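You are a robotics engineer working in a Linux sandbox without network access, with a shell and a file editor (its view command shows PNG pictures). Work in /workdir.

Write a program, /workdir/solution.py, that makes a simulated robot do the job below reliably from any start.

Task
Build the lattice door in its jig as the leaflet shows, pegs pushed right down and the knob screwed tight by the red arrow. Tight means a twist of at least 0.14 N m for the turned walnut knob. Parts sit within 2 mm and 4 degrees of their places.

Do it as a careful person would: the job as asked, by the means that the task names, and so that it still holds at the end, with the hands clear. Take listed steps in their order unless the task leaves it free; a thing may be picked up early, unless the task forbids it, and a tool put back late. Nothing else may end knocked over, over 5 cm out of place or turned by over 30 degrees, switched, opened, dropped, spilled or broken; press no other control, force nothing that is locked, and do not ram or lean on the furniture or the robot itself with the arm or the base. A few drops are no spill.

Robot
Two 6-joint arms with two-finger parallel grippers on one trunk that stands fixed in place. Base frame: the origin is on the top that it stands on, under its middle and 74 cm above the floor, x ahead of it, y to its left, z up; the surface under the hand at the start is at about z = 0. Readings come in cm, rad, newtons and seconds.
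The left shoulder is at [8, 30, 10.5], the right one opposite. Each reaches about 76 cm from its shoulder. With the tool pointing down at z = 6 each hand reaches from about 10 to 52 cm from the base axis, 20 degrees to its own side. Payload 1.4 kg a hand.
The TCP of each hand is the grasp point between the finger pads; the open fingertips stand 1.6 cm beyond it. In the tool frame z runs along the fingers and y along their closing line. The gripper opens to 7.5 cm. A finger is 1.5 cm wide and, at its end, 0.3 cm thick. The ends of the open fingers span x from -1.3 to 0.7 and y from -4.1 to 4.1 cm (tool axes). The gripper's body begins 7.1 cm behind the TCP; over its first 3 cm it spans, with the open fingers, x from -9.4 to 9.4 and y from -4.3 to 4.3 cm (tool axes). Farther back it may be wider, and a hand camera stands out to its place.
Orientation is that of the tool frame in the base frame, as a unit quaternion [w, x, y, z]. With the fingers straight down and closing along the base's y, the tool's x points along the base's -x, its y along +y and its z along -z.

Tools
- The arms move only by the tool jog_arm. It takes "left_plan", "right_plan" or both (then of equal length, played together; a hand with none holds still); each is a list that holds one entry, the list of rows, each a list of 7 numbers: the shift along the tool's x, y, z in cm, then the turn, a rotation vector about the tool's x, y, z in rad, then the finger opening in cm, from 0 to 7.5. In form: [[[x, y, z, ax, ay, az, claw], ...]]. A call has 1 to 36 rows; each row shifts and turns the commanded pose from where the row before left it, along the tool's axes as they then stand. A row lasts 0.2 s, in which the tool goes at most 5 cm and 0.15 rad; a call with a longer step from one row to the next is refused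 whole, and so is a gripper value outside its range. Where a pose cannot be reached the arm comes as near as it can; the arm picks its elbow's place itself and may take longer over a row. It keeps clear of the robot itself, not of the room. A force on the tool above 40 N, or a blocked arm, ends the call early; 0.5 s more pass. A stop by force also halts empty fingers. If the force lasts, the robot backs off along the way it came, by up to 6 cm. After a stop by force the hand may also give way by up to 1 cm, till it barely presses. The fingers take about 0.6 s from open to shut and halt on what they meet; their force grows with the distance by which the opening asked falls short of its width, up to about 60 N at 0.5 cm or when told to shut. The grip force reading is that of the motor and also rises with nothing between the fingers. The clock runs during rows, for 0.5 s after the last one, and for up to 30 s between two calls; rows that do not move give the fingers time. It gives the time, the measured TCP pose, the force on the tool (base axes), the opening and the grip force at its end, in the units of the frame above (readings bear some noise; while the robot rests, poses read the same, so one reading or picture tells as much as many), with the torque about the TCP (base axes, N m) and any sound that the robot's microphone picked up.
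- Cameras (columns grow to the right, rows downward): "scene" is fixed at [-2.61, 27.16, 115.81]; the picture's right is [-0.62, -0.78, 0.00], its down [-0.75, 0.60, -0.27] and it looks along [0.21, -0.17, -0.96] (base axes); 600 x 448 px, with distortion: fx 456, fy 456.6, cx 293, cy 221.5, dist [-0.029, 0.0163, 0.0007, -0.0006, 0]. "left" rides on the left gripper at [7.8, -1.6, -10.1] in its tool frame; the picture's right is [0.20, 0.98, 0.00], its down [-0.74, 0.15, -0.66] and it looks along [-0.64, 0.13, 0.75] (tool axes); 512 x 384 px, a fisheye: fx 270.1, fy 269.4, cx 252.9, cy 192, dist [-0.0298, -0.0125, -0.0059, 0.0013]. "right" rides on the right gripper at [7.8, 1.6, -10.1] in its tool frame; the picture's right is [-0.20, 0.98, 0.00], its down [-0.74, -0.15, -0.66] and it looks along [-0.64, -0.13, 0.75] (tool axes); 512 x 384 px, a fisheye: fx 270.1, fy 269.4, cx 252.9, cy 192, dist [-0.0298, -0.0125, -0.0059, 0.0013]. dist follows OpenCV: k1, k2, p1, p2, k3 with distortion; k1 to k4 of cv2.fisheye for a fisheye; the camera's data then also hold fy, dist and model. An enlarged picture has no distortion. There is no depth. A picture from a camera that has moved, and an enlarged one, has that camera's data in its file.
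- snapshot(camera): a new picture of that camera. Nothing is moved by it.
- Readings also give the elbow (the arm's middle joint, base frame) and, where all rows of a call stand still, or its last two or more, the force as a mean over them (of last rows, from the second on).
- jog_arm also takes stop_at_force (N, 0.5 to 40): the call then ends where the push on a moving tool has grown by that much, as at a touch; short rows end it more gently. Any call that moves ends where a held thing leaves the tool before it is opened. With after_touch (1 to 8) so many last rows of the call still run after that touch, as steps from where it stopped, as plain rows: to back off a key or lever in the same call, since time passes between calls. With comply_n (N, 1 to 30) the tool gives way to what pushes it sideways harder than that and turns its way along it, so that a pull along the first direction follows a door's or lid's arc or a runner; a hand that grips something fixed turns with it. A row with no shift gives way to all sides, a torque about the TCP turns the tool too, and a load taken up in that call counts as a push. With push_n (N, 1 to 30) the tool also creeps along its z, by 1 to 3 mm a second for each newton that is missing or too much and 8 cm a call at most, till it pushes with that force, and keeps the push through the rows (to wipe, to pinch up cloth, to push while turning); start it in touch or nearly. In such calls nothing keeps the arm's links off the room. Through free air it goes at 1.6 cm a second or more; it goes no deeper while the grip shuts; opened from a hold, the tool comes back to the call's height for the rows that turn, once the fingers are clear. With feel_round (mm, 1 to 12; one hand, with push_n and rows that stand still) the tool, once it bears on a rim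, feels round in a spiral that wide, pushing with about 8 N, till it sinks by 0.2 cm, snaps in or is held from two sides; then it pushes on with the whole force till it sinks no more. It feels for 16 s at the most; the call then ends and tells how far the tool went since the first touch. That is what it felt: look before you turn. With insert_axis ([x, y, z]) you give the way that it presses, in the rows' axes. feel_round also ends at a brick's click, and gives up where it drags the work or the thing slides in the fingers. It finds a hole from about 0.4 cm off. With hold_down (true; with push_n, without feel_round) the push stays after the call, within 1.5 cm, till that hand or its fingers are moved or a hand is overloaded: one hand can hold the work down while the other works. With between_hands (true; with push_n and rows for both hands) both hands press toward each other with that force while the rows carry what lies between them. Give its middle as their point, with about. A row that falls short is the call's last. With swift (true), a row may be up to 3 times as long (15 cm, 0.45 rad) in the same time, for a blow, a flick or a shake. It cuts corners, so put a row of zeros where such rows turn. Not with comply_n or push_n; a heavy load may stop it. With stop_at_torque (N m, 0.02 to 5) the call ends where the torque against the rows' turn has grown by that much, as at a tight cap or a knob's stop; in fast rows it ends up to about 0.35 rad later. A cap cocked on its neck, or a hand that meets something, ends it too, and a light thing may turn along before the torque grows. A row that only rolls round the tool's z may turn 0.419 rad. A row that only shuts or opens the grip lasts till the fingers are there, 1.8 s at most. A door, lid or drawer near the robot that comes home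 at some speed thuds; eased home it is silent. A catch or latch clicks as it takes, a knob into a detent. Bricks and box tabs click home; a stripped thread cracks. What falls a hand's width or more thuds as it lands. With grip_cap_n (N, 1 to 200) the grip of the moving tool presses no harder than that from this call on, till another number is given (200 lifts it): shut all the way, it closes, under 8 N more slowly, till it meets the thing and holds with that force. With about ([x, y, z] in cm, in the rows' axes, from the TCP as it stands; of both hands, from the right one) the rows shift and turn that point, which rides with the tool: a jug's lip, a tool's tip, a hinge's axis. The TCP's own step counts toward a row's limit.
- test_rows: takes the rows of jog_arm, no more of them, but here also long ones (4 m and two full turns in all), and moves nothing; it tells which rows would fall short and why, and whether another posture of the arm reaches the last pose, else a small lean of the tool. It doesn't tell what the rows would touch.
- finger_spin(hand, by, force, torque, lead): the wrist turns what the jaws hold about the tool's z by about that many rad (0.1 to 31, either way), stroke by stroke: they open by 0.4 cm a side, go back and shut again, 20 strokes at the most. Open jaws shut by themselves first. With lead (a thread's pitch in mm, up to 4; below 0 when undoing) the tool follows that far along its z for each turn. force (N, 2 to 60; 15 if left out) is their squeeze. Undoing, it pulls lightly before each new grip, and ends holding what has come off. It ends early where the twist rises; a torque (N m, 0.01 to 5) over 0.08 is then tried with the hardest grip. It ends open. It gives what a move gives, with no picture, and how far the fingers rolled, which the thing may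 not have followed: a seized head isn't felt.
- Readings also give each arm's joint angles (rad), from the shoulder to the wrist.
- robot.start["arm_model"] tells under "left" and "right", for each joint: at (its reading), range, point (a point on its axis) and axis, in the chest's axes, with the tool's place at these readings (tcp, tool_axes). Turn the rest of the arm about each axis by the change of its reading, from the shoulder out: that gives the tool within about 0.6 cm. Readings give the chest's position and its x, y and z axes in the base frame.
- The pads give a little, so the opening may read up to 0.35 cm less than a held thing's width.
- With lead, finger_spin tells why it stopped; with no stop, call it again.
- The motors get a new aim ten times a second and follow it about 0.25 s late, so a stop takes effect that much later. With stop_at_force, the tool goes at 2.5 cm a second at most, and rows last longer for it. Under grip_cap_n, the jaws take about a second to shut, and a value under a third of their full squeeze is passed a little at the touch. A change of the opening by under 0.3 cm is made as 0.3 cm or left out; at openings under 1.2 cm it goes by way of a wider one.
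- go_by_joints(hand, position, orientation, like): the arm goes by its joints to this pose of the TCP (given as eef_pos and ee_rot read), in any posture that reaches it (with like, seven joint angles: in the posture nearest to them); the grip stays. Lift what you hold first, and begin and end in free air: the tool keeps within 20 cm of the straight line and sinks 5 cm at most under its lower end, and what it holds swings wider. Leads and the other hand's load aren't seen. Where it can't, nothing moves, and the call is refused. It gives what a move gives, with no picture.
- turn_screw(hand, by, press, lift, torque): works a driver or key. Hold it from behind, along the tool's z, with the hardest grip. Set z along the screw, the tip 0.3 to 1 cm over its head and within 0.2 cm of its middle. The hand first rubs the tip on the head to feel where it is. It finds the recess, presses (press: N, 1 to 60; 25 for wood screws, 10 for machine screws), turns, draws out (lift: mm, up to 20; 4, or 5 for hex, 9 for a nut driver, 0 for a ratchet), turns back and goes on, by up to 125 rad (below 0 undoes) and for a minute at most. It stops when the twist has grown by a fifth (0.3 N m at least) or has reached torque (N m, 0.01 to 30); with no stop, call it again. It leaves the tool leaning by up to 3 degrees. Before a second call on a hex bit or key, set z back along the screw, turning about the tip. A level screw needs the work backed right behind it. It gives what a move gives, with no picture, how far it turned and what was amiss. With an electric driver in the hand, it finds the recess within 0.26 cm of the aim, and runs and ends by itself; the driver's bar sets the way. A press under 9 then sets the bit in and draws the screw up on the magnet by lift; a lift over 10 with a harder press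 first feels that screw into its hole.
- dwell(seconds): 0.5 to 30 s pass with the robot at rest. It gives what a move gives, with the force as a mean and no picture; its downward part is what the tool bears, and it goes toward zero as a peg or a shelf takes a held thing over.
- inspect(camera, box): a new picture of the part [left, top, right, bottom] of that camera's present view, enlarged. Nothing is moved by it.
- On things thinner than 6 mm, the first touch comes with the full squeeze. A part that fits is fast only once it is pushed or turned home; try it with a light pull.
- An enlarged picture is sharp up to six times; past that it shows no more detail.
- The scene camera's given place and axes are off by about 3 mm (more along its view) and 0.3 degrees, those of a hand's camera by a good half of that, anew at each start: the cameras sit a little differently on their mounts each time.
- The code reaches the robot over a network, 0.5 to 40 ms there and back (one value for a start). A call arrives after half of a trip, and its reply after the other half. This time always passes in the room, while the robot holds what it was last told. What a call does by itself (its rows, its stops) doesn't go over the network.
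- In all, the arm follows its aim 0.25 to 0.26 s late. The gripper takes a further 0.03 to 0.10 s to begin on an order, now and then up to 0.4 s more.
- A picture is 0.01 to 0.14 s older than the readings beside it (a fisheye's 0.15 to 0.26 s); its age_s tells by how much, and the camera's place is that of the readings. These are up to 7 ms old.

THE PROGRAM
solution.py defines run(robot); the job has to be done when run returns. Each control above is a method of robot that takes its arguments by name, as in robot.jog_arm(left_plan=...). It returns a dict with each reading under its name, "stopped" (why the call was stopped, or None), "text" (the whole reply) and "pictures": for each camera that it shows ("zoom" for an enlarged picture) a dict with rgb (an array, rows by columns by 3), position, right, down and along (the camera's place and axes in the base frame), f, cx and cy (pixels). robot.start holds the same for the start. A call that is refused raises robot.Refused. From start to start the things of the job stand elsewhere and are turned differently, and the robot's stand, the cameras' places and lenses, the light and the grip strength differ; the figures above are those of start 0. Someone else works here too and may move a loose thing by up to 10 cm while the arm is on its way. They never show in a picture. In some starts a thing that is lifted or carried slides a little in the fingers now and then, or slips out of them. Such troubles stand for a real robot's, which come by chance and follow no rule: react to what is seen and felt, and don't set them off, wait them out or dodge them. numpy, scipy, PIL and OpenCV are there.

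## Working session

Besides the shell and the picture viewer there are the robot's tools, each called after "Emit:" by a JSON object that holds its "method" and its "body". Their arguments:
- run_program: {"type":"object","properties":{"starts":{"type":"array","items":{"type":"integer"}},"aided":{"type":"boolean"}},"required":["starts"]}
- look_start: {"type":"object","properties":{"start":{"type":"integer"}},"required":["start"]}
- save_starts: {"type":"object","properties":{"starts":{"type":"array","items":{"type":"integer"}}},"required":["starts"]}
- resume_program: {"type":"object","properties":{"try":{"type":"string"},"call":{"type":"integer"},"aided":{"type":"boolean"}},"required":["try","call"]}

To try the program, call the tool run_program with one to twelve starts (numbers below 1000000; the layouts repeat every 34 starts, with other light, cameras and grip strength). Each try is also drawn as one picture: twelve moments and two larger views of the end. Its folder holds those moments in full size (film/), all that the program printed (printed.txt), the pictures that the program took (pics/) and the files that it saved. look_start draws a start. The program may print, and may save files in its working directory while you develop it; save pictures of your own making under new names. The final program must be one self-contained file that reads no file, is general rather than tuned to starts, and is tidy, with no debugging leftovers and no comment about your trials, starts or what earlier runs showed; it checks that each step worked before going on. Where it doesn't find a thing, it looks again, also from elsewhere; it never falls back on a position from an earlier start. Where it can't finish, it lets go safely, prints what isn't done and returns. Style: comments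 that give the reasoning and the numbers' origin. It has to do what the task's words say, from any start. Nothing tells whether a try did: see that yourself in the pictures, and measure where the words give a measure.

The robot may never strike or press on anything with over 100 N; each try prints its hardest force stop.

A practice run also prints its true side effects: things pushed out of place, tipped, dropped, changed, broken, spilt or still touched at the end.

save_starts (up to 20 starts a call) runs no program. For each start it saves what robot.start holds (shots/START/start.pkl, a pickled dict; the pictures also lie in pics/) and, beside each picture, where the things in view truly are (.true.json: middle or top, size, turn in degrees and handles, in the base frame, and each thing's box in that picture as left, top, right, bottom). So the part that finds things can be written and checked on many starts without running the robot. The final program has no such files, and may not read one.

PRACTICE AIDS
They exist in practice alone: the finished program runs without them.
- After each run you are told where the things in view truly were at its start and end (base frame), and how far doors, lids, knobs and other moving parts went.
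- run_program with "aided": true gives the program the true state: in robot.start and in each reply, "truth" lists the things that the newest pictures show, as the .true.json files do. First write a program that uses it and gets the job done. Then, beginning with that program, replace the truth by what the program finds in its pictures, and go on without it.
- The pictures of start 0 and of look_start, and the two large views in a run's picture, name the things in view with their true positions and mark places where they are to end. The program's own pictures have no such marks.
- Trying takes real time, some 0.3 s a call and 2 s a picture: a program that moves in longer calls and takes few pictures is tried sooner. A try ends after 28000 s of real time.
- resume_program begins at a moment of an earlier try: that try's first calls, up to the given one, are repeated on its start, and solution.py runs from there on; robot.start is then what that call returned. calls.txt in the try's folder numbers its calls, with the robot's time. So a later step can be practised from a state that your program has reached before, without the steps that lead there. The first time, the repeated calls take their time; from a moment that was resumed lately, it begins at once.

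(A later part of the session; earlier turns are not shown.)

```bash
cd /workdir; cat parts/00_head.py parts/10_shapes.py parts/15_things.py
```

```text
"""Build the lattice door in its jig.

The arms' readings are degrees off and the joints of the door have about half a millimetre of play, so the
work is guided by sight: models of the jig and of the parts are fitted to the edges in enlarged pictures.
The jig tells where a hand truly is, the fit of a held part tells how it sits in the fingers, and the hand
is moved till the part stands over its place. Lengths are in cm, angles in rad; a pose is a 4 x 4 matrix.
"""
import collections
import itertools
import math

import cv2
import numpy as np
from scipy.linalg import block_diag
from scipy.spatial import ConvexHull
from scipy.spatial.distance import cdist
from scipy.spatial.transform import Rotation

# ---------------------------------------------------------------------------------------------- geometry

X, Y, Z = np.eye(3)


def unit(v):
    return v / (np.linalg.norm(v, axis=-1, keepdims=True) + 1e-12)


def rot(vector):
    return cv2.Rodrigues(np.asarray(vector, float))[0]


def rotvec(matrix):
    return Rotation.from_matrix(matrix).as_rotvec()


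def pose(place=(0, 0, 0), axes=None):
    result = np.eye(4)
    result[:3, 3] = place
    if axes is not None:
        result[:3, :3] = axes
    return result


def turned(vector):
    return pose(axes=rot(vector))


def inv(a):
    return pose(-a[:3, :3].T @ a[:3, 3], a[:3, :3].T)


def apply(a, points):
    return np.asarray(points, float) @ a[:3, :3].T + a[:3, 3]


def shifted(a, by):
    return pose(by) @ a


def twist(six):
    """A small motion, given as three shifts and three turns, as a pose."""
    return pose(six[:3], rot(six[3:]))


def untwist(a):
    return np.concatenate([a[:3, 3], rotvec(a[:3, :3])])


def spread(frame, deviations):
    """The covariance of a twist that has these standard deviations in a frame, as seen outside that frame."""
    axes = frame[:3, :3]
    carry = np.block([[axes, np.cross(frame[:3, 3], axes.T).T], [0 * axes, axes]]) * deviations
    return carry @ carry.T


def blend(a, b, share):
    """The pose that lies this share of the straight way from a to b."""
    axes = a[:3, :3] @ rot(share * rotvec(a[:3, :3].T @ b[:3, :3]))
    return pose(a[:3, 3] + share * (b[:3, 3] - a[:3, 3]), axes)


def gap(a, b):
    """The distance and the angle between two poses."""
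    cosine = (np.sum(a[:3, :3] * b[:3, :3]) - 1) / 2
    return float(np.linalg.norm(a[:3, 3] - b[:3, 3])), math.acos(min(1.0, max(-1.0, cosine)))


def line(start, end, step):
    """Poses along the straight way, at most a step (and 0.04 rad for each cm of it) apart."""
    distance, angle = gap(start, end)
    count = max(1, math.ceil(max(distance / step, angle / min(0.13, 0.04 * step + 0.01))))
    return [blend(start, end, (k + 1) / count) for k in range(count)]


def heading(vector):
    return math.atan2(vector[1], vector[0])


def wrap(angle):
    return (angle + math.pi) % (2 * math.pi) - math.pi


# ------------------------------------------------------------------------------------------------ shapes

MAT, BLACK, BLUE, PLY, BEECH, CHERRY, WALNUT, MAPLE, WHITE, BRASS, OTHER = range(11)


class Block:
    """A convex piece of one material: its corners, its faces' planes and its edges."""

    def __init__(self, corners, material):
        hull = ConvexHull(corners)
        self.corners, self.material = hull.points[hull.vertices], material
        self.planes = hull.equations[np.unique(np.round(hull.equations, 5) + 0.0, axis=0, return_index=True)[1]]
        self.edges = []
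        for i, (triangle, beside) in enumerate(zip(hull.simplices, hull.neighbors)):
            for k, j in enumerate(beside):
                one, other = hull.equations[i, :3], hull.equations[j, :3]
                if j > i and one @ other < 0.99999:
                    self.edges.append((*hull.points[np.delete(triangle, k)], one, other))

    def depth(self, points):
        """How far points lie inside (negative outside)."""
        return -(points @ self.planes[:, :3].T + self.planes[:, 3]).max(axis=-1)


def box(xs, ys, zs, material):
    return Block(list(itertools.product(xs, ys, zs)), material)


def lathe(profile, material, at=(0, 0)):
    """A round piece about an upright axis, from (radius, height) pairs."""
    angles = np.arange(24) * math.pi / 12
    return Block([(at[0] + r * math.cos(a), at[1] + r * math.sin(a), z) for r, z in profile for a in angles], material)


def ring(x, y, z, radius):
    angles = np.arange(13) * math.pi / 6
    radius *= 1.025  # the middles of the twelve chords then lie on the circle
    return [(x + radius * math.cos(a), y + radius * math.sin(a), z) for a in angles]


class Shape:
    """A rigid union of blocks, with sample points along the edges that show and along marks on top faces."""

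    def __init__(self, blocks, marks=(), spacing=0.3):
        self.blocks = blocks
        corners = np.vstack([b.corners for b in blocks])
        self.low, self.high = corners.min(axis=0), corners.max(axis=0)
        self.radius = np.linalg.norm(corners, axis=1).max()
        most = max(len(b.planes) for b in blocks)
        self.planes = np.array([np.resize(b.planes, (most, 4)) for b in blocks])
        lines = [(*edge, b.material) for b in blocks for edge in b.edges]
        lines += [(np.array(a), np.array(b), Z, Z, OTHER) for mark in marks for a, b in zip(mark, mark[1:])]
        rows = []
        for a, b, one, other, material in lines:
            length = np.linalg.norm(b - a)
            count = max(math.ceil(length / spacing), 2 if length > 0.35 else 1)
            for share in (np.arange(count) + 0.5) / count:
                rows.append([*(a + share * (b - a)), *(b - a) / count, *one, *other, material])
        rows = np.array(rows)
        points, one, other = rows[:, :3], rows[:, 6:9], rows[:, 9:12]
        # An edge that lies within the union, or on a face that runs on into the next block, does not show.
        covered = [self.depth(points + 0.01 * (a - 0.5 * b)) > 0 for a, b in ((one, other), (other, one))]
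        hollow = self.depth(points + 0.01 * (one + other)) > 0
        mark = rows[:, 12] == OTHER
        keep = mark | ~(covered[0] | covered[1]) | (hollow & (covered[0] != covered[1]))
        self.rows, self.hollow = rows[keep], (hollow | mark)[keep]
        self.hollow_face = np.where(covered[0][:, None], other, one)[keep]
        self.smooth = (np.sum(one * other, axis=1) > 0.5)[keep] & ~self.hollow

    def depth(self, points):
        return -(points @ self.planes[..., :3].transpose(0, 2, 1) + self.planes[:, None, :, 3]).max(axis=2).min(axis=0)

    def hides(self, eye, points, margin):
        """Which points (in the shape's frame) lie behind the shape, grown by a margin, as seen from eye."""
        rays = points - eye
        with np.errstate(divide="ignore", invalid="ignore"):
            a, b = (self.low - margin - eye) / rays, (self.high + margin - eye) / rays
            hidden = np.maximum(np.minimum(a, b).max(axis=1), 0) < np.minimum(np.maximum(a, b).min(axis=1), 1)
            if hidden.any():
                slope = self.planes[..., :3] @ rays[hidden].T
                cross = (margin - self.planes[..., 3] - self.planes[..., :3] @ eye)[..., None] / slope
                enter, leave = np.where(slope < 0, cross, 0).max(axis=1), np.where(slope >= 0, cross, 1).min(axis=1)
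                hidden[hidden] = (np.maximum(enter, 0) < np.minimum(leave, 1)).any(axis=0)
        return hidden


# ------------------------------------------------------------------------------- the jig and the parts
# All sizes were measured in enlarged pictures of the things themselves.

BOARD = 1.2  # the jig's board, on which the door lies
STOP_X, STOP_Y = 9.935, 12.435  # inner faces of the jig's corner stops
ARROW = [(-10.3, 0, BOARD), (-12.11, 1.21, BOARD), (-12.11, -1.21, BOARD), (-10.3, 0, BOARD)]
CORNERS = list(itertools.product((-1, 1), repeat=2))


def jig_shape():
    blocks = [box((-12.5, 12.5), (-15, 15), (0, BOARD), PLY),
              box((-6.936, 6.936), (-9.44, 9.44), (BOARD, BOARD + 0.39), BLUE)]
    for a, b in CORNERS:
        for xs, ys in (((-3.99, 0.856), (0, 0.856)), ((0, 0.856), (-3.99, 0))):
            blocks.append(box(a * np.add(STOP_X, xs), b * np.add(STOP_Y, ys), (BOARD, BOARD + 0.54), BEECH))
    return Shape(blocks, [ARROW] + [ring(a * 11.41, b * 13.92, BOARD, 0.4) for a, b in CORNERS], spacing=0.53)


def teeth(half_length, notches, width):
    """The stretches of a part's length that are left between its notches."""
    ends = [-half_length] + [x + side * width / 2 for x in notches for side in (-1, 1)] + [half_length]
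    return list(zip(ends[::2], ends[1::2]))


def member_shape(half_length, lap_side, notches, studded=False, d=(2.635, 1.3, 0.8, 0.56, 0.6, 0.43, 1.3, 0.3, 0.4)):
    """A stile (its end laps below, lap_side -1) or a rail (laps above), with blind notches toward +y."""
    lap, half_width, half_height, notch, deep, hole, inset, stud, floor = d
    shoulder, back = half_length - lap, half_width - deep
    width, height = (-half_width, half_width), (-half_height, half_height)
    blocks = [box((-shoulder, shoulder), (-half_width, back), height, CHERRY),
              box((-shoulder, shoulder), (back, half_width), (-half_height, -floor), CHERRY)]
    blocks += [box(xs, (back, half_width), (-floor, half_height), CHERRY) for xs in teeth(shoulder, notches, notch)]
    blocks += [box((end * shoulder, end * half_length), width, (0, lap_side * half_height), CHERRY) for end in (-1, 1)]
    if studded:
        blocks.append(lathe([(stud, half_height), (stud, 1.5), (stud - 0.1, 1.6)], BRASS))
    top = max(0, lap_side * half_height)
    return Shape(blocks, [ring(end * (half_length - inset), 0, top, hole) for end in (-1, 1)])


def bar_shape(half_length, notch_side, notches, d=(0.25, 0.6, 0.56, -0.02)):
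    """A lattice bar, halved from above (notch_side 1) or from below (-1) where the other bars cross it."""
    half_width, half_height, notch, floor = d
    width = (-half_width, half_width)
    blocks = [box((-half_length, half_length), width, (notch_side * floor, -notch_side * half_height), MAPLE)]
    blocks += [box(xs, width, (notch_side * floor, notch_side * half_height), MAPLE)
               for xs in teeth(half_length, notches, notch)]
    return Shape(blocks)


def brace_shape(d=(3.15, 0.2, 0.6, 0.2)):
    """A corner brace, both ends pointed at a right angle."""
    half_length, half_width, half_height, point = d
    return Shape([Block([(a * (half_length - point * abs(b)), b * half_width, c * half_height)
                         for a, c in CORNERS for b in (-1, 0, 1)], WALNUT)], spacing=0.2)


def peg_shape(d=(0.4, 1.4, 0.1, 0.14)):
    radius, half, ease, rise = d
    return Shape([lathe([(radius - ease, -half), (radius, rise - half), (radius, half - rise), (radius - ease, half)],
                        WALNUT)], spacing=0.15)


def knob_shape():
    return Shape([lathe([(0.91, -1.25), (0.91, -0.98), (0.7, -0.34)], WALNUT),
                  lathe([(0.7, -0.34), (1.4, 0.2), (1.4, 1.07), (1.28, 1.25)], WALNUT)], spacing=0.2)


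def tray_shape(d=(11.16, 13.46, 0.9, -2.6, 10.52, 1.2, 1.92, 1.22, 6.6, 3.59, 6.8, 0.66, 0.58, 0.44)):
    """The parts board with its block for pegs and its low combs."""
    x, y, top, near, far, side, high, comb, long, inner, outer, slot, slit, hole = d
    blocks = [box((-x, x), (-y, y), (0, top), PLY), box((near, far), (-12 - side, -12 + side), (top, high), BEECH)]
    for rows, middle, spans in (((long,), 6, teeth(7.2, (-6, -3, 0, 3, 6), slot)),
                                ((inner, outer), -6.1, teeth(2.8, (-1.6, 1.6), slit))):
        blocks += [box((a * row - 0.5, a * row + 0.5), np.add(middle, ys), (top, comb), BEECH)
                   for row in rows for a in (-1, 1) for ys in spans]
    return Shape(blocks, [ring(at, -12, high, hole) for at in (-1, 2.3, 5.6, 8.9)], spacing=0.53)


JIG, TRAY = jig_shape(), tray_shape()

DOWN = np.diag([-1.0, 1, -1])  # the tool's axes with the fingers straight down
TIP_CORNERS = np.array([(0.7, 0, 1.6), (-0.45, 0, 1.6)])
Grip = collections.namedtuple("Grip", "cost tool width")  # tool: its pose in the part's frame


def fingers_at(lean, x, floor, flip=0):
    """The tool pointing down but for a lean, its lowest tip corner at the floor and its pads' middle over x."""
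    axes = rot(flip * math.pi * Z) @ DOWN @ rot(lean * Y)
    corners, pad = TIP_CORNERS @ axes.T, axes @ (0, 0, 1.1)
    return pose((x - pad[0], -pad[1], floor - corners[:, 2].min()), axes)


class Kind:
    """A kind of part: its shape, the poses in which it looks the same (twins), and the ways to hold it, each
    of which stands for its twins too. A long part lies along its x and a round one along its z; +z is up in
    the door."""

    def __init__(self, name, shape, half, turns=1, reversible=False):
        self.name, self.shape, self.half = name, shape, np.array(half)
        self.material, self.round = shape.blocks[0].material, turns > 2
        self.twins = np.array([turned(2 * math.pi * k / turns * Z) @ turned(end * math.pi * X)
                               for k in range(turns) for end in range(1 + reversible)])
        faces = range(2 if reversible else 4)
        # The ways in which it can lie along a heading.
        if self.round:
            # On its side, the knob's foot sinks by 0.33 rad, as it is slimmer than the cap.
            self.rests = [turned(angle * Y) for angle in ((0, math.pi / 2) if reversible else (0, 1.24, -1.24, math.pi))]
        else:
            self.rests = [turned(end * math.pi * Z) @ turned(face * math.pi / 2 * X)
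                          for end in range(3 - turns) for face in faces]
        grips = self.round_grips() if self.round else self.long_grips(faces, range(3 - turns))
        self.grips = sorted(grips, key=lambda grip: grip.cost)
        r = self.half.min()
        self.spheres = np.array([(*place, r) for place in itertools.product(
            *(np.linspace(r - h, h - r, math.ceil((h - r) / max(r, 0.4) / 0.7) + 1) for h in self.half))])

    def long_grips(self, faces, flips):
        """Across any face, anywhere short of the ends; the tips stay 0.2 cm above the underside if they can."""
        spots = np.linspace(-0.7, 0.7, 13 if self.half[0] > 5 else 7) * self.half[0]
        for face, flip, x, lean in itertools.product(faces, flips, spots, np.arange(-0.6, 0.81, 0.2)):
            width, height = self.half[1:][::-1 if face % 2 else 1]
            floor = max(0.2 - height, height - 1.05) if height > 0.3 else 0.03 - height
            # The camera sees only what lies ahead of the fingers, so it is better to have a little more there.
            cost = 3 * abs(lean) + 3 * abs(x / self.half[0] + 0.1 * (2 * flip - 1))
            yield Grip(cost, turned(face * math.pi / 2 * X) @ fingers_at(lean, x, floor, flip), 2 * width)

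    def round_grips(self):
        """By the upper end: from above, and from the side for a part that lies."""
        radius, height = self.half[1:]
        for lean in np.arange(-0.6, 0.81, 0.2):
            yield Grip(3 * abs(lean), fingers_at(lean, 0, height - 1.05), 2 * radius)
        for flip, lean in itertools.product((0, 1), np.arange(-0.6, 0.91, 0.15)):
            tool = fingers_at(lean, 0.55 - height, max(0.03 - radius, -0.8), flip)
            yield Grip(1 + 3 * abs(lean), turned(math.pi / 2 * Y) @ tool, 2 * radius)


STUDDED = Kind("studded stile", member_shape(12.35, -1, (-5, 0, 5), True), (12.35, 1.3, 0.8))
PLAIN = Kind("plain stile", member_shape(12.35, -1, (-5, 0, 5)), (12.35, 1.3, 0.8))
RAIL = Kind("rail", member_shape(9.85, 1, (-2.5, 2.5)), (9.85, 1.3, 0.8))
LONG = Kind("long bar", bar_shape(10.3, 1, (-5, 0, 5)), (10.3, 0.25, 0.6), 2)
SHORT = Kind("short bar", bar_shape(7.8, -1, (-2.5, 2.5)), (7.8, 0.25, 0.6), 2)
BRACE = Kind("brace", brace_shape(), (3.15, 0.2, 0.6), 2, True)
PEG = Kind("peg", peg_shape(), (0.4, 0.4, 1.4), 24, True)
KNOB = Kind("knob", knob_shape(), (1.4, 1.4, 1.25), 24)
KINDS = [STUDDED, PLAIN, RAIL, LONG, SHORT, BRACE, PEG, KNOB]


class Slot:
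    """A part's place in the jig's frame. Each guide (slot, x, y, axes) names an earlier part that it has to
    meet at that point, along those axes."""

    def __init__(self, kind, x, y, height, yaw=0.0, guides=()):
        self.kind, self.pose, self.guides = kind, pose((x, y, BOARD + height), rot(yaw * math.pi * Z)), guides


def leaflet():
    """The leaflet's steps, each a list of slots whose order is free. The red arrow lies toward -x."""
    stiles = {a: Slot(kind, a * 8.55, 0, 0.8, a / 2) for a, kind in ((-1, STUDDED), (1, PLAIN))}
    rails = {b: Slot(RAIL, 0, b * 11.05, 0.8, (b + 1) / 2, [(stiles[a], a * 8.55, b * 11.05, "xy") for a in stiles])
             for b in (-1, 1)}
    pegs = [Slot(PEG, a * 8.55, b * 11.05, 1.4, 0, [(rails[b], a * 8.55, b * 11.05, "xy")]) for a, b in CORNERS]
    longs = {a: Slot(LONG, a * 2.5, 0, 1.0, 0.5, [(rails[b], a * 2.5, b * 10, "xy") for b in rails]) for a in (-1, 1)}
    shorts = {b: Slot(SHORT, 0, b * 5, 1.0, 0, [(stiles[a], a * 7.5, b * 5, "xy") for a in stiles]
                      + [(longs[a], a * 2.5, b * 5, "xy") for a in longs]) for b in (0, -1, 1)}
    braces = [Slot(BRACE, a * 5, b * 7.5, 1.0, -a * b / 4,
                   [(longs[a], a * 2.75, b * 9.75, "x"), (rails[b], a * 2.75, b * 9.75, "y"),
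                    (stiles[a], a * 7.25, b * 5.25, "x"), (shorts[b], a * 7.25, b * 5.25, "y")]) for a, b in CORNERS]
    knob = Slot(KNOB, -8.55, 0, 2.85, 0, [(stiles[-1], -8.55, 0, "xy")])
    return [[stiles[-1]], [stiles[1]], list(rails.values()), pegs, list(longs.values()), list(shorts.values()),
            braces, [knob]]


STEPS = leaflet()
```

```bash
cd /workdir; cat parts/20_vision.py
```

```text
# ------------------------------------------------------------------------------------------------ vision

# Materials as log(R/G), log(G/B) with their scatter, and the range of log(G) about that of lit plywood.
# Adding 14 to the 8-bit values undoes the toe of the sRGB curve, so that shade leaves these ratios alone.
COLOURS = np.array([
    (-0.048, 0.028, 0.030, -1.40, -0.10),  # mat
    (0.040, 0.050, 0.040, -2.50, -0.80),  # black
    (-0.138, -0.057, 0.030, -0.70, 0.40),  # blue
    (0.163, 0.329, 0.040, -0.90, 0.35),  # plywood
    (0.273, 0.426, 0.045, -1.00, 0.30),  # beech
    (0.515, 0.415, 0.055, -1.40, -0.10),  # cherry
    (0.305, 0.230, 0.055, -2.00, -0.50),  # walnut
    (0.110, 0.205, 0.035, -0.60, 0.60),  # maple
    (0.028, 0.056, 0.030, -0.50, 0.80),  # white
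    (0.220, 0.850, 0.120, -1.60, 0.50),  # brass
], np.float32)
# Side faces take on the colour of what lies beside them, so each material may partly pass for some others.
KIN = np.eye(OTHER + 1, dtype=np.float32)
KIN[MAPLE, [PLY, BEECH, WHITE]] = 0.35, 0.35, 0.5
KIN[WALNUT, [CHERRY, BLACK]] = 0.45, 0.25
KIN[CHERRY, WALNUT] = 0.3


def chroma(rgb):
    return np.log(rgb + np.float32(14)) @ np.array([[1, 0, 0], [-1, 1, 1], [0, -1, 0]], np.float32)


class Palette:
    """Tells materials apart for one camera, whose cast and gain are taken from the jig's plywood and panel."""

    def __init__(self):
        self.offset, self.gain, self.doubt = np.array([0, 0, math.log(150)], np.float32), 1.0, 2.0

    def learn(self, plywood, panel):
        plywood, panel = chroma(plywood), chroma(panel)
        span = COLOURS[PLY, :2] - COLOURS[BLUE, :2]
        self.gain = float((plywood - panel)[:2] @ span / (span @ span))
        middle = (plywood + panel)[:2] / 2 - self.gain * (COLOURS[PLY, :2] + COLOURS[BLUE, :2]) / 2
        self.offset, self.doubt = np.array([*middle, plywood[2]], np.float32), 1.0

    def shares(self, rgb):
        """The likelihood of each material, along a new last axis."""
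        c = (chroma(rgb) - self.offset)[..., None]
        hue = (c[..., 0, :] / self.gain - COLOURS[:, 0]) ** 2 + (c[..., 1, :] / self.gain - COLOURS[:, 1]) ** 2
        light = np.maximum(np.maximum(COLOURS[:, 3] - c[..., 2, :], c[..., 2, :] - COLOURS[:, 4]), 0)
        misfit = (hue / COLOURS[:, 2] ** 2 + (light / 0.12) ** 2) / self.doubt ** 2
        weight = (1 + misfit / 8) ** -5
        weight = np.concatenate([weight, np.full_like(weight[..., :1], 0.002)], axis=-1)
        return weight / weight.sum(axis=-1, keepdims=True)


def shaded(eye, points, balls):
    """Which points lie behind one of these spheres as seen from an eye."""
    rays, hidden = points - eye, np.zeros(len(points), bool)
    lengths = np.linalg.norm(rays, axis=1)
    for ball, radius in zip(balls[:, :3] - eye, balls[:, 3]):
        ahead = np.clip(rays @ ball / lengths, 0, lengths)
        hidden |= (ball @ ball + ahead * (ahead - 2 * rays @ ball / lengths) < radius ** 2) & (ahead > 0)
    return hidden


class View:
    """A picture without distortion, the pose of its camera, and the bodies of the robot that block it."""

    def __init__(self, picture, camera, palette, blockers=()):
        self.rgb, self.f = picture["rgb"], picture["f"]
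        self.centre = np.array([picture["cx"], picture["cy"]])
        self.camera, self.palette, self.blockers = camera, palette, list(blockers)
        self.size, self.balls = np.array(self.rgb.shape[1::-1]), np.zeros((0, 4))

    def project(self, points):
        local = apply(inv(self.camera), points)
        return self.centre + self.f * local[..., :2] / np.maximum(local[..., 2:], 0.1)

    def inside(self, pixels, border=2):
        return np.all((pixels >= border) & (pixels <= self.size - 1 - border), axis=-1)

    def rays(self, pixels):
        flat = (np.asarray(pixels, float) - self.centre) / self.f
        return unit(flat @ self.camera[:3, :2].T + self.camera[:3, 2])

    def on_level(self, pixels, height):
        rays = self.rays(pixels)
        return self.camera[:3, 3] + rays * ((height - self.camera[2, 3]) / np.minimum(rays[..., 2:], -0.02))

    def hidden(self, points, bodies=()):
        """Which points are behind one of the bodies, each a (shape, pose, margin), or behind the robot."""
        hidden = shaded(self.camera[:3, 3], points, self.balls)
        for shape, where, margin in itertools.chain(bodies, self.blockers):
            back = inv(where)
            hidden |= shape.hides(apply(back, self.camera[:3, 3]), apply(back, points), margin)
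        return hidden

    def colours(self, pixels, blur=0.0):
        image = cv2.GaussianBlur(self.rgb, (0, 0), blur) if blur else self.rgb
        grid = np.ascontiguousarray(pixels, np.float32)
        return cv2.remap(image.astype(np.float32), grid, None, cv2.INTER_LINEAR, borderMode=cv2.BORDER_REPLICATE)


class Trace:
    """The edge samples of some bodies that show in one view, and how they slide across themselves in the
    picture when all the bodies move by a small twist in a given frame."""

    def __init__(self, view, bodies, frame, others):
        eye, found = view.camera[:3, 3], []
        for number, (shape, where) in enumerate(bodies):
            rows = shape.rows
            sight = unit(apply(inv(where), eye) - rows[:, :3])
            one, other = np.sum(rows[:, 6:9] * sight, axis=1), np.sum(rows[:, 9:12] * sight, axis=1)
            outline = ((one > 0) != (other > 0)) & ~shape.hollow
            # A crease beside a face that is seen almost edge-on merges with the outline next to it.
            crease = np.where(shape.hollow, np.sum(shape.hollow_face * sight, axis=1), np.minimum(one, other)) > 0.08
            shows = outline | (crease & ~shape.smooth)
            rows, axes = rows[shows], where[:3, :3].T
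            found.append(np.column_stack([apply(where, rows[:, :3]), rows[:, 3:6] @ axes,
                                          (rows[:, 6:9] + rows[:, 9:12]) @ axes, rows[:, 12], outline[shows],
                                          np.full(len(rows), number), np.flatnonzero(shows)]))
        found = np.vstack(found)
        found = found[view.inside(view.project(found[:, :3]), 3)]
        found = found[~view.hidden(found[:, :3], [(shape, where, -0.01) for shape, where in bodies] + list(others))]
        self.view, self.points, self.pixels = view, found[:, :3], view.project(found[:, :3])
        self.material, self.body, self.row = (found[:, k].astype(int) for k in (9, 11, 12))
        self.outline = found[:, 10] > 0
        along = (view.project(self.points + 0.01 * found[:, 3:6]) - self.pixels) * 100
        self.length = np.linalg.norm(along, axis=1)
        self.weight = np.minimum(self.length / 4, 1)  # samples less than 4 px apart tell the same thing
        self.along = unit(along)
        across = self.along[:, ::-1] * [1, -1]
        local = apply(inv(view.camera), self.points)
        push = np.column_stack([across, -np.sum(across * local[:, :2], axis=1) / local[:, 2]]) * view.f / local[:, 2:]
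        push = push @ view.camera[:3, :3].T
        outward = np.where(np.sum(push * found[:, 6:9], axis=1) < 0, -1.0, 1.0)[:, None]
        self.across, push = across * outward, push * outward @ frame[:3, :3]
        self.slide = np.hstack([push, np.cross(apply(inv(frame), self.points), push)])

    def read(self, stride, reach):
        """Along each sample's normal, from -reach to reach strides: the size of the colour step, and a
        response from 0 to 1 that tells how much the place looks like this edge of this material."""
        steps = np.arange(-reach - 2, reach + 3) * stride
        sideways = self.along * np.clip(self.length / 4, 0.5, 1.5 * stride)[:, None]
        grid = self.pixels[:, None] + steps[:, None] * self.across[:, None]
        grid = np.vstack([grid - sideways[:, None], grid, grid + sideways[:, None]])
        colour = self.view.colours(grid, 0.5 * stride if stride > 1 else 0).reshape(3, -1, len(steps), 3).mean(axis=0)
        own = (self.view.palette.shares(colour) @ KIN[self.material, :, None])[..., 0]
        within, beyond = own[:, :-4], own[:, 4:]
        self.step = np.linalg.norm(colour[:, 3:-1] - colour[:, 1:-3], axis=2)
        contrast = self.step / (colour[:, 2:-2].mean(axis=2) + 30)
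        edge = contrast ** 2 / (contrast ** 2 + 0.12 ** 2)
        crest = self.step / (cv2.dilate(self.step, np.ones((1, 3))) + 1e-6)
        edge *= crest ** 2
        fits = np.where(self.outline[:, None], within * (1 - 0.5 * beyond), 0.8 * np.sqrt(within * beyond))
        fits[self.material == OTHER] = 0.7
        self.response = edge * (0.15 + 0.85 * fits)


class Fit:
    """The result of match: the motion found, its covariance, and how well the edges then agree."""

    def __init__(self, motion, covariance=None, score=0.0, support=0.0, traces=()):
        self.motion, self.covariance, self.score, self.support, self.traces = motion, covariance, score, support, traces
        self.sound = score > 0.16 + 4 / (support + 1)  # few samples agree by chance more easily


def search(slide, response, weight, mean, covariance, rng):
    """The twist that puts the most samples on edges: a cross-entropy search, then a sweep along each main
    axis, since the few samples that fix a long part along its length count little in the search."""
    count, width = response.shape
    start = np.arange(count) * width
    root = np.linalg.cholesky(covariance)
    slide, weighted = (slide @ root).astype(np.float32), (response * weight[:, None]).astype(np.float32)
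    centre = np.linalg.solve(root, mean)

    def merit(tries, table):
        index = np.clip(tries.astype(np.float32) @ slide.T + width / 2, 0, width - 1).astype(np.int32)
        return table.ravel()[index + start].sum(axis=1) - 0.15 * np.sum((tries - centre) ** 2, axis=1)

    best, spread = np.zeros(6), np.eye(6)
    for blur in (1.6, 1.3, 1.0, 0.8):
        table = cv2.GaussianBlur(weighted, (9, 1), blur) * blur
        tries = np.vstack([np.zeros(6), best, best + rng.standard_normal((300, 6)) @ spread.T])
        elite = tries[np.argsort(-merit(tries, table))[:20]]
        best = elite[0]
        spread = np.linalg.cholesky((elite - best).T @ (elite - best) / len(elite) + 1e-4 * np.eye(6))
    for axis in np.tile(np.linalg.eigh(slide.T @ slide)[1].T[::-1], (2, 1)):
        tries = best + np.linspace(-1, 1, 41)[:, None] ** 3 * 3 * axis
        best = tries[np.argmax(merit(tries, table))]
    return root @ best


def polish(traces, reach, mean, covariance, start):
    """Robust least squares on the nearest edge crests, found to a fraction of a pixel. Blur makes dark things
    look slimmer and bright ones stouter, so a seventh unknown lets the whole outline swell."""
    slide, step, response, weight, outline = (np.concatenate([getattr(t, name) for t in traces])
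                                              for name in ("slide", "step", "response", "weight", "outline"))
    left, here, right = step[:, :-2], step[:, 1:-1], step[:, 2:]
    crests = np.arange(1 - reach, reach) + 0.5 * (left - right) / np.minimum(left - 2 * here + right, -1e-6)
    strength = np.where((here >= left) & (here > right), response[:, 1:-1], 0)
    slide, mean, found = np.column_stack([slide, outline]), np.append(mean, 0), np.append(start, 0)
    prior, each = block_diag(np.linalg.inv(covariance), 1 / 0.3 ** 2), np.arange(len(slide))
    for width in (1.5, 1.2, 0.9, 0.7, 0.6, 0.6):
        pull = strength * np.exp(-0.5 * ((crests - (slide @ found)[:, None]) / width) ** 2)
        nearest = pull.argmax(axis=1)
        # A good crest is true to 0.4 px; twice that allows for errors that do not average out along an edge.
        trust = weight * pull[each, nearest] / 0.8 ** 2
        information = slide.T @ (trust[:, None] * slide) + prior
        found = np.linalg.solve(information, slide.T @ (trust * crests[each, nearest]) + prior @ mean)
    agreed = (strength * np.exp(-0.5 * (crests - (slide @ found)[:, None]) ** 2)).max(axis=1)
    for trace, share in zip(traces, np.split(agreed, np.cumsum([len(t.weight) for t in traces])[:-1])):
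        trace.agreed = share
    for trace, b in zip(traces, np.split(crests[each, nearest] - slide @ found, np.cumsum([len(t.weight) for t in traces])[:-1])): trace.miss, trace.swell = b, found[6]  #DBG
    return found[:6], np.linalg.inv(information)[:6, :6], float(agreed @ weight), float(weight.sum())


def match(views, bodies, frame, doubt, others=()):
    """Find the common motion of the bodies, each a (shape, pose), that lays their edges on those in the
    views. doubt holds the standard deviations (or the covariance) of that motion's twist in the given frame."""
    prior = np.diag(np.square(doubt)) if np.ndim(doubt) == 1 else doubt
    rng, total, window, result = np.random.default_rng(0), np.eye(4), prior, Fit(np.eye(4))
    settled = 0
    for _ in range(7):
        motion = frame @ total @ inv(frame)
        moved = [(shape, motion @ where) for shape, where in bodies]
        traces = [t for t in (Trace(view, moved, frame @ total, others) for view in views) if len(t.weight)]
        if sum(len(t.weight) for t in traces) < 6:
            return Fit(np.eye(4))
        slide = np.vstack([t.slide for t in traces])
        scatter = np.percentile(np.sqrt(np.sum(slide @ window * slide, axis=1)), 85)
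        stride, mean = max(1.0, scatter / 5), -untwist(total)
        reach = 4 if settled else int(np.clip(3 * scatter / stride + 2, 5, 15))
        for trace in traces:
            trace.read(stride, reach)
        six = np.zeros(6)
        if not settled:
            six = search(slide / stride, np.vstack([t.response for t in traces]),
                         np.concatenate([t.weight for t in traces]), mean if window is prior else six, window, rng)
        if stride > 1:
            # What is left to search is about a stride across the edges, and no more than before along them.
            left = np.linalg.inv(slide.T @ slide / len(slide) / (0.9 * stride) ** 2 + np.linalg.inv(window))
            total, window = total @ twist(six), (left + left.T) / 2
            continue
        six, covariance, agreed, weight = polish(traces, reach, mean, prior, six)
        total = total @ twist(six)
        result = Fit(frame @ total @ inv(frame), covariance, agreed / weight, weight, traces)
        settled += 1
        if np.abs(slide @ six).max() < 1.0 or settled > 2:
            break
        window = 0.01 * window if scatter > 0.5 else window
    return result
```

```bash
cd /workdir; cat parts/30_arm.py
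```

```text
# ---------------------------------------------------------------------------------------------- the arms

# Joint ranges and link lengths are those of robot.start["arm_model"], for an arm that stands straight up.
LOW = np.array([-2.58, -1.536, 0.035, -1.536, -1.536, -2.059])
HIGH = np.array([2.58, 2.059, 3.054, 1.536, 1.536, 2.059])
UPPER_ARM, FOREARM, FOREARM_BEND, WRIST = 26.4, math.hypot(6, 24.5), math.atan2(6, 24.5), 7.4
HAND = np.array([4.4, 0, 16.63])
STIFFNESS = np.array([80, 80, 80, 10, 10, 10])  # N m for each rad that a joint is kept from its aim, as the readings show
FOLDED = np.array([0, -0.5, 2.05, 1.4, 0, 0])  # the hand drawn in, 16 cm above the bench


def forward(base, q):
    """The tool's pose at these joint angles, and the place and the axis of each joint."""
    out, side = np.array([math.cos(q[0]), math.sin(q[0]), 0]), np.array([-math.sin(q[0]), math.cos(q[0]), 0])
    pitches = np.array([q[1], q[1] + q[2] - FOREARM_BEND, q[1] + q[2] + q[3]])
    links = np.outer(np.sin(pitches), out) + np.outer(np.cos(pitches), Z)
    places = np.cumsum([base, 2 * out, UPPER_ARM * links[0], FOREARM * links[1], WRIST * links[2], 0 * Z], axis=0)
    front = math.cos(pitches[2]) * out - math.sin(pitches[2]) * Z
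    axes = np.column_stack([front, side, links[2]]) @ rot(q[4] * X) @ rot(q[5] * Z)
    return pose(places[5] + axes @ HAND, axes), places, np.array([Z, side, side, side, front, axes[:, 2]])


def inverse(base, tool):
    """The joint angles for a pose of the tool, whatever their ranges; None beyond the links' reach."""
    x, y, z = (tool[:3, 3] - tool[:3, :3] @ HAND - base).tolist()
    (ax, bx, cx), (ay, by, cy), (_, _, cz) = tool[:3, :3].tolist()
    turn = math.atan2(y, x)
    c, s = math.cos(turn), math.sin(turn)
    pitch = math.atan2(c * cx + s * cy, cz) % (2 * math.pi)
    r, z = math.hypot(x, y) - 2 - WRIST * math.sin(pitch), z - WRIST * math.cos(pitch)
    cosine = (r * r + z * z - UPPER_ARM ** 2 - FOREARM ** 2) / (2 * UPPER_ARM * FOREARM)
    if abs(cosine) > 1:
        return None
    bend = math.acos(cosine)
    shoulder = math.atan2(r, z) - math.atan2(FOREARM * math.sin(bend), UPPER_ARM + FOREARM * cosine)
    elbow = bend + FOREARM_BEND
    return np.array([turn, shoulder, elbow, pitch - shoulder - elbow, math.asin(min(1, max(-1, s * cx - c * cy))),
                     math.atan2(c * ay - s * ax, c * by - s * bx)])


def slack(q):
    """How far joint angles are from the ends of their ranges, or the elbow from stretched (0.1 for each cm)."""
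    if q is None:
        return -1.0
    return min((q - LOW).min(), (HIGH - q).min(), 5.16 * (math.cos(0.08) - math.cos((q[2] - FOREARM_BEND) / 2)))


# Sections of a finger from its tip up: z, back x, front x, and its inner and outer y from the pad's plane.
FINGER = np.array([(1.6, -0.39, 0.7, 0, 0.29), (-1.0, -3.16, 0.66, 0.064, 0.77),
                   (-3.5, -5.8, 0.75, 0.15, 1.8), (-5.3, -9.6, 0.8, 0.3, 2.7), (-7.0, -9.6, 0.8, 0.3, 2.7)])


def finger_shape(side, pieces, spacing):
    return Shape([Block([(x, side * y, z) for z, *xs, inner, outer in FINGER[k:k + 2] for x in xs
                         for y in (inner, outer)], BLACK) for k in range(pieces)], spacing=spacing)


def finger_spheres():
    spheres = []
    for z in (1.45, 1.05, 0.55, -0.05, -0.8, -1.7, -2.8, -4.2, -6.0):
        back, front, inner, outer = (np.interp(-z, -FINGER[:, 0], FINGER[:, k]) for k in range(1, 5))
        r = (outer - inner) / 2
        count = math.ceil((front - back) / max(0.45, 1.8 * r))
        spheres += [(x, inner + r, z, r) for x in np.linspace(back + r, front - r, count)]
    return np.array(spheres)


FINGER_SPHERES = finger_spheres()
FINGER_TIPS = {side: finger_shape(side, 1, 0.2) for side in (1, -1)}
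FINGERS = {side: finger_shape(side, 4, 50) for side in (1, -1)}
# The plate that carries the fingers, the motor behind it, and the camera on its stick, all with some room.
PALM_SPHERES = np.array([(x, y, -7.5, 1.7) for x in np.linspace(-8.5, -0.4, 5) for y in np.linspace(-3.2, 3.2, 4)]
                        + [(-4.4, 0, z, 3.7) for z in (-10.5, -13.5, -16.5)] + [(-8.5, 0, -9.8, 2)]
                        + [(x, 0, -11.5, 1.7) for x in (0, 2, 4, 6)] + [(8.5, y, -10.8, 2.1) for y in (-1.7, 1.7)])
PALM = Shape([box((-9.8, 0.9), (-4.5, 4.5), (-8.7, -6.2), BLACK), box((-7.6, -1.2), (-3.2, 3.2), (-22, -8.7), BLACK)],
             spacing=50)


def link_spheres(places, axes):
    """Spheres along the upper arm, the forearm, which starts 6 cm above the elbow, and the wrist with its motor."""
    _, shoulder, elbow, wrist, hand, _ = places
    knee = elbow + 6 * unit(rot((FOREARM_BEND - math.pi / 2) * axes[1]) @ (wrist - elbow))
    centres = [np.linspace(shoulder, elbow, 6)[3:], np.linspace(knee, wrist, 7), hand, hand - 5.5 * axes[4]]
    return np.column_stack([np.vstack(centres), [5.5, 5.5, 6] + [5] * 7 + [4.5, 4.2]])


# What makes the true pose differ from the readings, with standard deviations: offsets of the six joints,
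# their sag under the hand's weight, their backlash, a shift of the base, a twist of the tool on its wrist,
# and a last twist for what all these miss, which holds only nearby. The sag is always downward.
ERRORS = np.array([0.04, 0.012, 0.015, 0.035, 0.03, 0.04] + [0.005] * 6 + [0.0008] * 6 + [2, 2, 0.7]
                  + [0.1] * 3 + [0.003] * 3 + [0.09] * 3 + [0.004] * 3)
LAG = np.array([0.5, 0.5, 0.8, 0.02, 0.02, 0.02])  # the most by which friction keeps the tool from its aim
SAG = np.array([0] * 7 + [-0.004, -0.004, -0.005, -0.003] + [0] * 22)


class Trouble(Exception):
    """A step did not work out; the job looks again and tries anew."""


def reading_pose(reply, name):
    return pose(reply[name + "_eef_pos"], Rotation.from_quat(np.roll(reply[name + "_ee_rot"], -1)).as_matrix())


def camera_pose(picture):
    axes = np.column_stack([picture["right"], picture["down"], picture["along"]])
    return pose(picture["position"], Rotation.from_matrix(axes).as_matrix())


def carried(where, spheres):
    return np.column_stack([apply(where, spheres[:, :3]), spheres[:, 3]])


def hand_spheres(opening):
    finger = FINGER_SPHERES + [0, opening / 2, 0, 0]
    return np.vstack([finger, finger * [1, -1, 1, 1], PALM_SPHERES])


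class Arm:
    """One arm: what it was told, what it reads, and a Kalman filter's belief of where it truly is.
    While it holds a part, load is the part's kind and hold its pose in the tool's frame."""

    def __init__(self, robot, name):
        self.robot, self.name, self.side = robot, name, 1 if name == "left" else -1
        self.base = np.array([6, 30 * self.side, 10.5])
        self.errors, self.covariance = SAG.copy(), np.diag(ERRORS ** 2)
        self.read = self.aim = reading_pose(robot.start, name)
        self.q, self.flank, self.lag = inverse(self.base, self.read), np.zeros(6), np.zeros(6)
        self.opening = self.width = robot.start[name + "_width"]
        self.lens = robot.start["pictures"][name]
        self.mount = self.given_mount = inv(self.read) @ camera_pose(self.lens)
        self.palette, self.reply = Palette(), robot.start
        self.load = self.hold = None

    # ---- where the arm truly is

    def model(self, q):
        """The tool's true pose at these readings, and how its twist depends on the errors."""
        tool, places, axes = forward(self.base, q)
        levers = np.cross(axes, apply(tool, (-4, 0, -9)) - places)[:, 2] / [30, 30, 30, 10, 10, 10]
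        bends = np.hstack([np.eye(6), np.diag(levers), np.diag(self.flank)])
        joints, base, fixed, local = np.split(self.errors, [18, 21, 27])
        tool, places, axes = forward(self.base + base, q + bends @ joints)
        tool = tool @ twist(fixed + local)
        back = np.kron(np.eye(2), tool[:3, :3].T)
        moves = back @ np.hstack([np.cross(axes, tool[:3, 3] - places), axes]).T
        return tool, np.hstack([moves @ bends, back[:, :3], np.eye(6), np.eye(6)])

    @property
    def tool(self):
        return self.model(self.q)[0]

    @property
    def foot(self):
        return self.base + self.errors[18:21]

    def reach(self, goal, spare=0.06):
        """Roughly the readings for a true pose, if the joints have that much to spare there; else None."""
        q = inverse(self.foot, goal)
        return None if q is None or slack(q - self.errors[:6]) < spare else q - self.errors[:6]

    def aim_for(self, goal):
        """The reading at which the tool is truly at the goal."""
        q = self.reach(goal, 0.01)
        for _ in range(2):
            if slack(q) < 0:
                raise Trouble(f"the {self.name} hand cannot reach its goal")
            aim = forward(self.base, q)[0] @ inv(self.model(q)[0]) @ goal
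            q = inverse(self.base, aim)
        return aim

    def note(self, read):
        """Take in a new reading; the local error fades with the way that the tool has gone."""
        distance, angle = gap(read, self.read)
        keep = np.ones(len(ERRORS))
        keep[-6:] = math.exp(-(distance + 20 * angle) / 12)
        self.errors = self.errors * keep
        self.covariance = self.covariance * np.outer(keep, keep) + np.diag(ERRORS ** 2 * (1 - keep ** 2))
        q = inverse(self.base, read)
        if q is not None:
            self.flank = np.clip(self.flank + (q - self.q) / 0.003, -1, 1)
            self.q = q
        self.read = read

    def locate(self, views, bodies, others=(), unsure=0):
        """Correct the belief from views, all taken here, of bodies whose places are known, or known but for
        the covariance unsure (in the tool's frame). The fit's motion is what is left for the bodies."""
        tool, slope = self.model(self.q)
        prior = slope @ self.covariance @ slope.T + unsure
        fit = match(views, bodies, tool, 2 * prior + np.diag([0.05] * 3 + [0.002] * 3) ** 2, others)
        if not fit.sound:
            return None
        noise = fit.covariance + np.diag([0.003] * 3 + [0.0002] * 3) ** 2
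        gain = self.covariance @ slope.T @ np.linalg.inv(prior + noise)
        self.errors = self.errors + gain @ untwist(inv(tool) @ inv(fit.motion) @ tool)
        self.covariance = self.covariance - gain @ slope @ self.covariance
        self.covariance = (self.covariance + self.covariance.T) / 2
        fit.motion = self.tool @ inv(tool) @ fit.motion
        for view in views:
            view.camera, view.blockers[:3] = self.tool @ self.mount, self.bodies()
        return fit

    def spheres(self, q, opening=None, loaded=True):
        """Spheres that fill the arm and its load at these readings."""
        tool, places, axes = forward(self.foot, q + self.errors[:6])
        spheres = [carried(tool, hand_spheres(self.width if opening is None else opening)), link_spheres(places, axes)]
        if loaded and self.load:
            spheres.append(carried(tool @ self.hold, self.load.spheres))
        return np.vstack(spheres)

    def trunk(self, q):
        """Spheres along the base and the upper arm, as they block the arm's own view."""
        places = forward(self.foot, q + self.errors[:6])[1]
        centres = np.vstack([self.foot - np.outer((8.5, 5.5, 2.5), Z), np.linspace(places[1], places[2], 8)])
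        return np.column_stack([centres, [4.2] * 3 + [5, 5] + [4.4] * 5 + [6]])

    def bodies(self):
        """The hand as it blocks a view."""
        tool = self.tool
        return [(FINGERS[side], tool @ pose(side * self.width / 2 * Y), 0.12) for side in (1, -1)] + [(PALM, tool, 0.5)]

    # ---- moving

    def took(self, reply):
        """Take in a call's reply. Where the call ended early, the robot's aim is where it now stands."""
        self.reply, self.width = reply, reply[self.name + "_width"]
        self.note(reading_pose(reply, self.name))
        if reply["stopped"]:
            log("  STOP", self.name, reply["stopped"][:200])  #DBG
            self.aim = self.read
        return reply

    def play(self, aims=(), opening=None, rest=1, **options):
        """Send one row for each aim, and then rows that stand still."""
        self.opening = float(np.clip(self.opening if opening is None else opening, 0, 7.5))
        aims = list(aims)
        aims += [aims[-1] if aims else self.aim] * rest
        for first in range(0, len(aims), 36):
            some = aims[first:first + 36]
            rows = [untwist(inv(a) @ b).tolist() + [self.opening] for a, b in zip([self.aim] + some, some)]
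            reply = self.robot.jog_arm(**{self.name + "_plan": [rows]}, **options)
            self.aim = some[-1]
            if self.took(reply)["stopped"]:
                raise Trouble(f"the {self.name} arm was stopped: {reply['stopped']}")
        if self.load and self.width < 0.15:
            raise Trouble(f"the {self.load.name} has slipped out")

    def move(self, goal, step=1.0):
        """Take the tool to a true pose along a straight line, a step (cm) in each row."""
        self.play(line(self.aim, self.aim_for(goal), step))

    def rise(self, by, up=Z):
        """Draw the tool out; at the end of its reach, nearer to the base as well."""
        goal, inward = shifted(self.tool, by * up), unit((self.foot - self.tool[:3, 3]) * [1, 1, 0])
        ways = (shifted(goal, k * inward) for k in sorted(np.arange(-6, 6.1, 0.5), key=abs))
        self.move(next((way for way in ways if self.reach(way, 0.03) is not None), goal))

    def glide(self, goals, pushes=None):
        """Go through true poses, a row for each, with the aim ahead of the tool by the lag of the joints. Each
        may have a push (a point of the tool, a force), for which the joints are wound up like springs."""
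        aims = [pose(aim[:3, 3] + self.lag[:3], rot(self.lag[3:]) @ aim[:3, :3]) for aim in map(self.aim_for, goals)]
        for k, (point, force) in enumerate(pushes or ()):
            q = inverse(self.base, aims[k])
            if q is not None:
                _, places, axes = forward(self.base, q)
                torques = np.cross(axes, apply(aims[k], point) - places) @ force / 100
                aims[k] = forward(self.base, q + torques / STIFFNESS)[0]
        self.play(line(self.aim, aims[0], 0.6) + aims[1:])

    def steer(self, goal, gain=0.6):
        """Go to a true pose nearby, and learn a share of the lag. The joints stick and slip by a millimetre, so
        to make up for all of each miss would only scatter the tool more."""
        self.glide([goal])
        lag = np.append(self.aim[:3, 3] - self.read[:3, 3], rotvec(self.aim[:3, :3] @ self.read[:3, :3].T))
        self.lag += gain * (np.clip(lag, -LAG, LAG) - self.lag)

    def settle(self, goal, within, tries):
        for _ in range(tries):
            if np.abs(untwist(inv(self.tool) @ goal) * [1, 1, 1, 8, 8, 8]).max() > within:
                self.steer(goal)

    def swing(self, postures):
        """Go through these joint angles at up to 4 cm or 0.135 rad in a row, easing in and out."""
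        fine = np.vstack([np.linspace(a, b, 12)[:-1] for a, b in zip(postures, postures[1:])] + [postures[-1]])
        tools = [forward(self.base, q)[0] for q in fine]
        steps = [np.max(np.divide(gap(a, b), (4, 0.135))) for a, b in zip(tools, tools[1:])]
        way = np.cumsum([0] + steps) + 1e-9 * np.arange(len(fine))
        speeds = np.minimum(1, 0.35 * np.arange(1, math.ceil(way[-1]) + 3))
        marks = np.cumsum(speeds * speeds[::-1])
        marks *= way[-1] / marks[-1]
        self.lag = np.zeros(6)
        self.play(forward(self.base, [np.interp(mark, way, q) for q in fine.T])[0] for mark in marks)

    # ---- seeing

    def look(self, points=None):
        """An enlarged picture that takes in these points, as far as the lens allows, or else a wide one."""
        flat = np.array([[-0.95, -1.55], [0.95, 0.35]])
        if points is not None:
            local = apply(inv(self.tool @ self.mount), points)
            flat = np.clip(local[:, :2] / np.maximum(local[:, 2:], 1), [-1.1, -1.7], [1.1, 0.6])
        middle = np.maximum((flat.min(axis=0) + flat.max(axis=0)) / 2, -0.82)
        half = max(np.abs(flat - middle).max(), 0.14)
        # The enlargement is a square about the box, so a flat box gives its middle and its width.
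        ends = middle + [[-half, 0], [half, 0]]
        radius = np.linalg.norm(ends, axis=1, keepdims=True)
        bent = np.polyval([*self.lens["dist"][::-1], 1], np.arctan(radius) ** 2) * np.arctan(radius)
        pixels = ends / (radius + 1e-9) * bent * self.lens["f"] + [self.lens["cx"], self.lens["cy"]]
        height, width = self.lens["rgb"].shape[:2]
        (left, right), row = np.clip(pixels[:, 0], 0, width), float(np.clip(pixels[:, 1].mean(), 0, height - 2))
        picture = self.robot.inspect(camera=self.name, box=[float(left), row, float(right), row + 2])["pictures"]["zoom"]
        self.note(camera_pose(picture) @ inv(self.given_mount))
        return View(picture, self.tool @ self.mount, self.palette, self.bodies())

    def find_mount(self):
        """Learn how the camera sits on the hand from the outlines of the open fingertips."""
        view = self.look(apply(self.tool, [(0, side * 5.2, z) for side in (1, -1) for z in (-1, 2)]))
        tool, view.blockers = self.tool, []
        tips = [(FINGER_TIPS[side], tool @ pose(side * self.width / 2 * Y)) for side in (1, -1)]
        fit = match([view], tips, tool, [0.2] * 3 + [0.003] * 3)
        dump("mount", view, fit)  #DBG
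        if fit.score > 0.12:
            self.mount = inv(tool) @ inv(fit.motion) @ tool @ self.mount
        log(self.name, "mount %.2f" % fit.score, deg(untwist(self.mount @ inv(self.given_mount))))  #DBG
        return fit.score > 0.12
```

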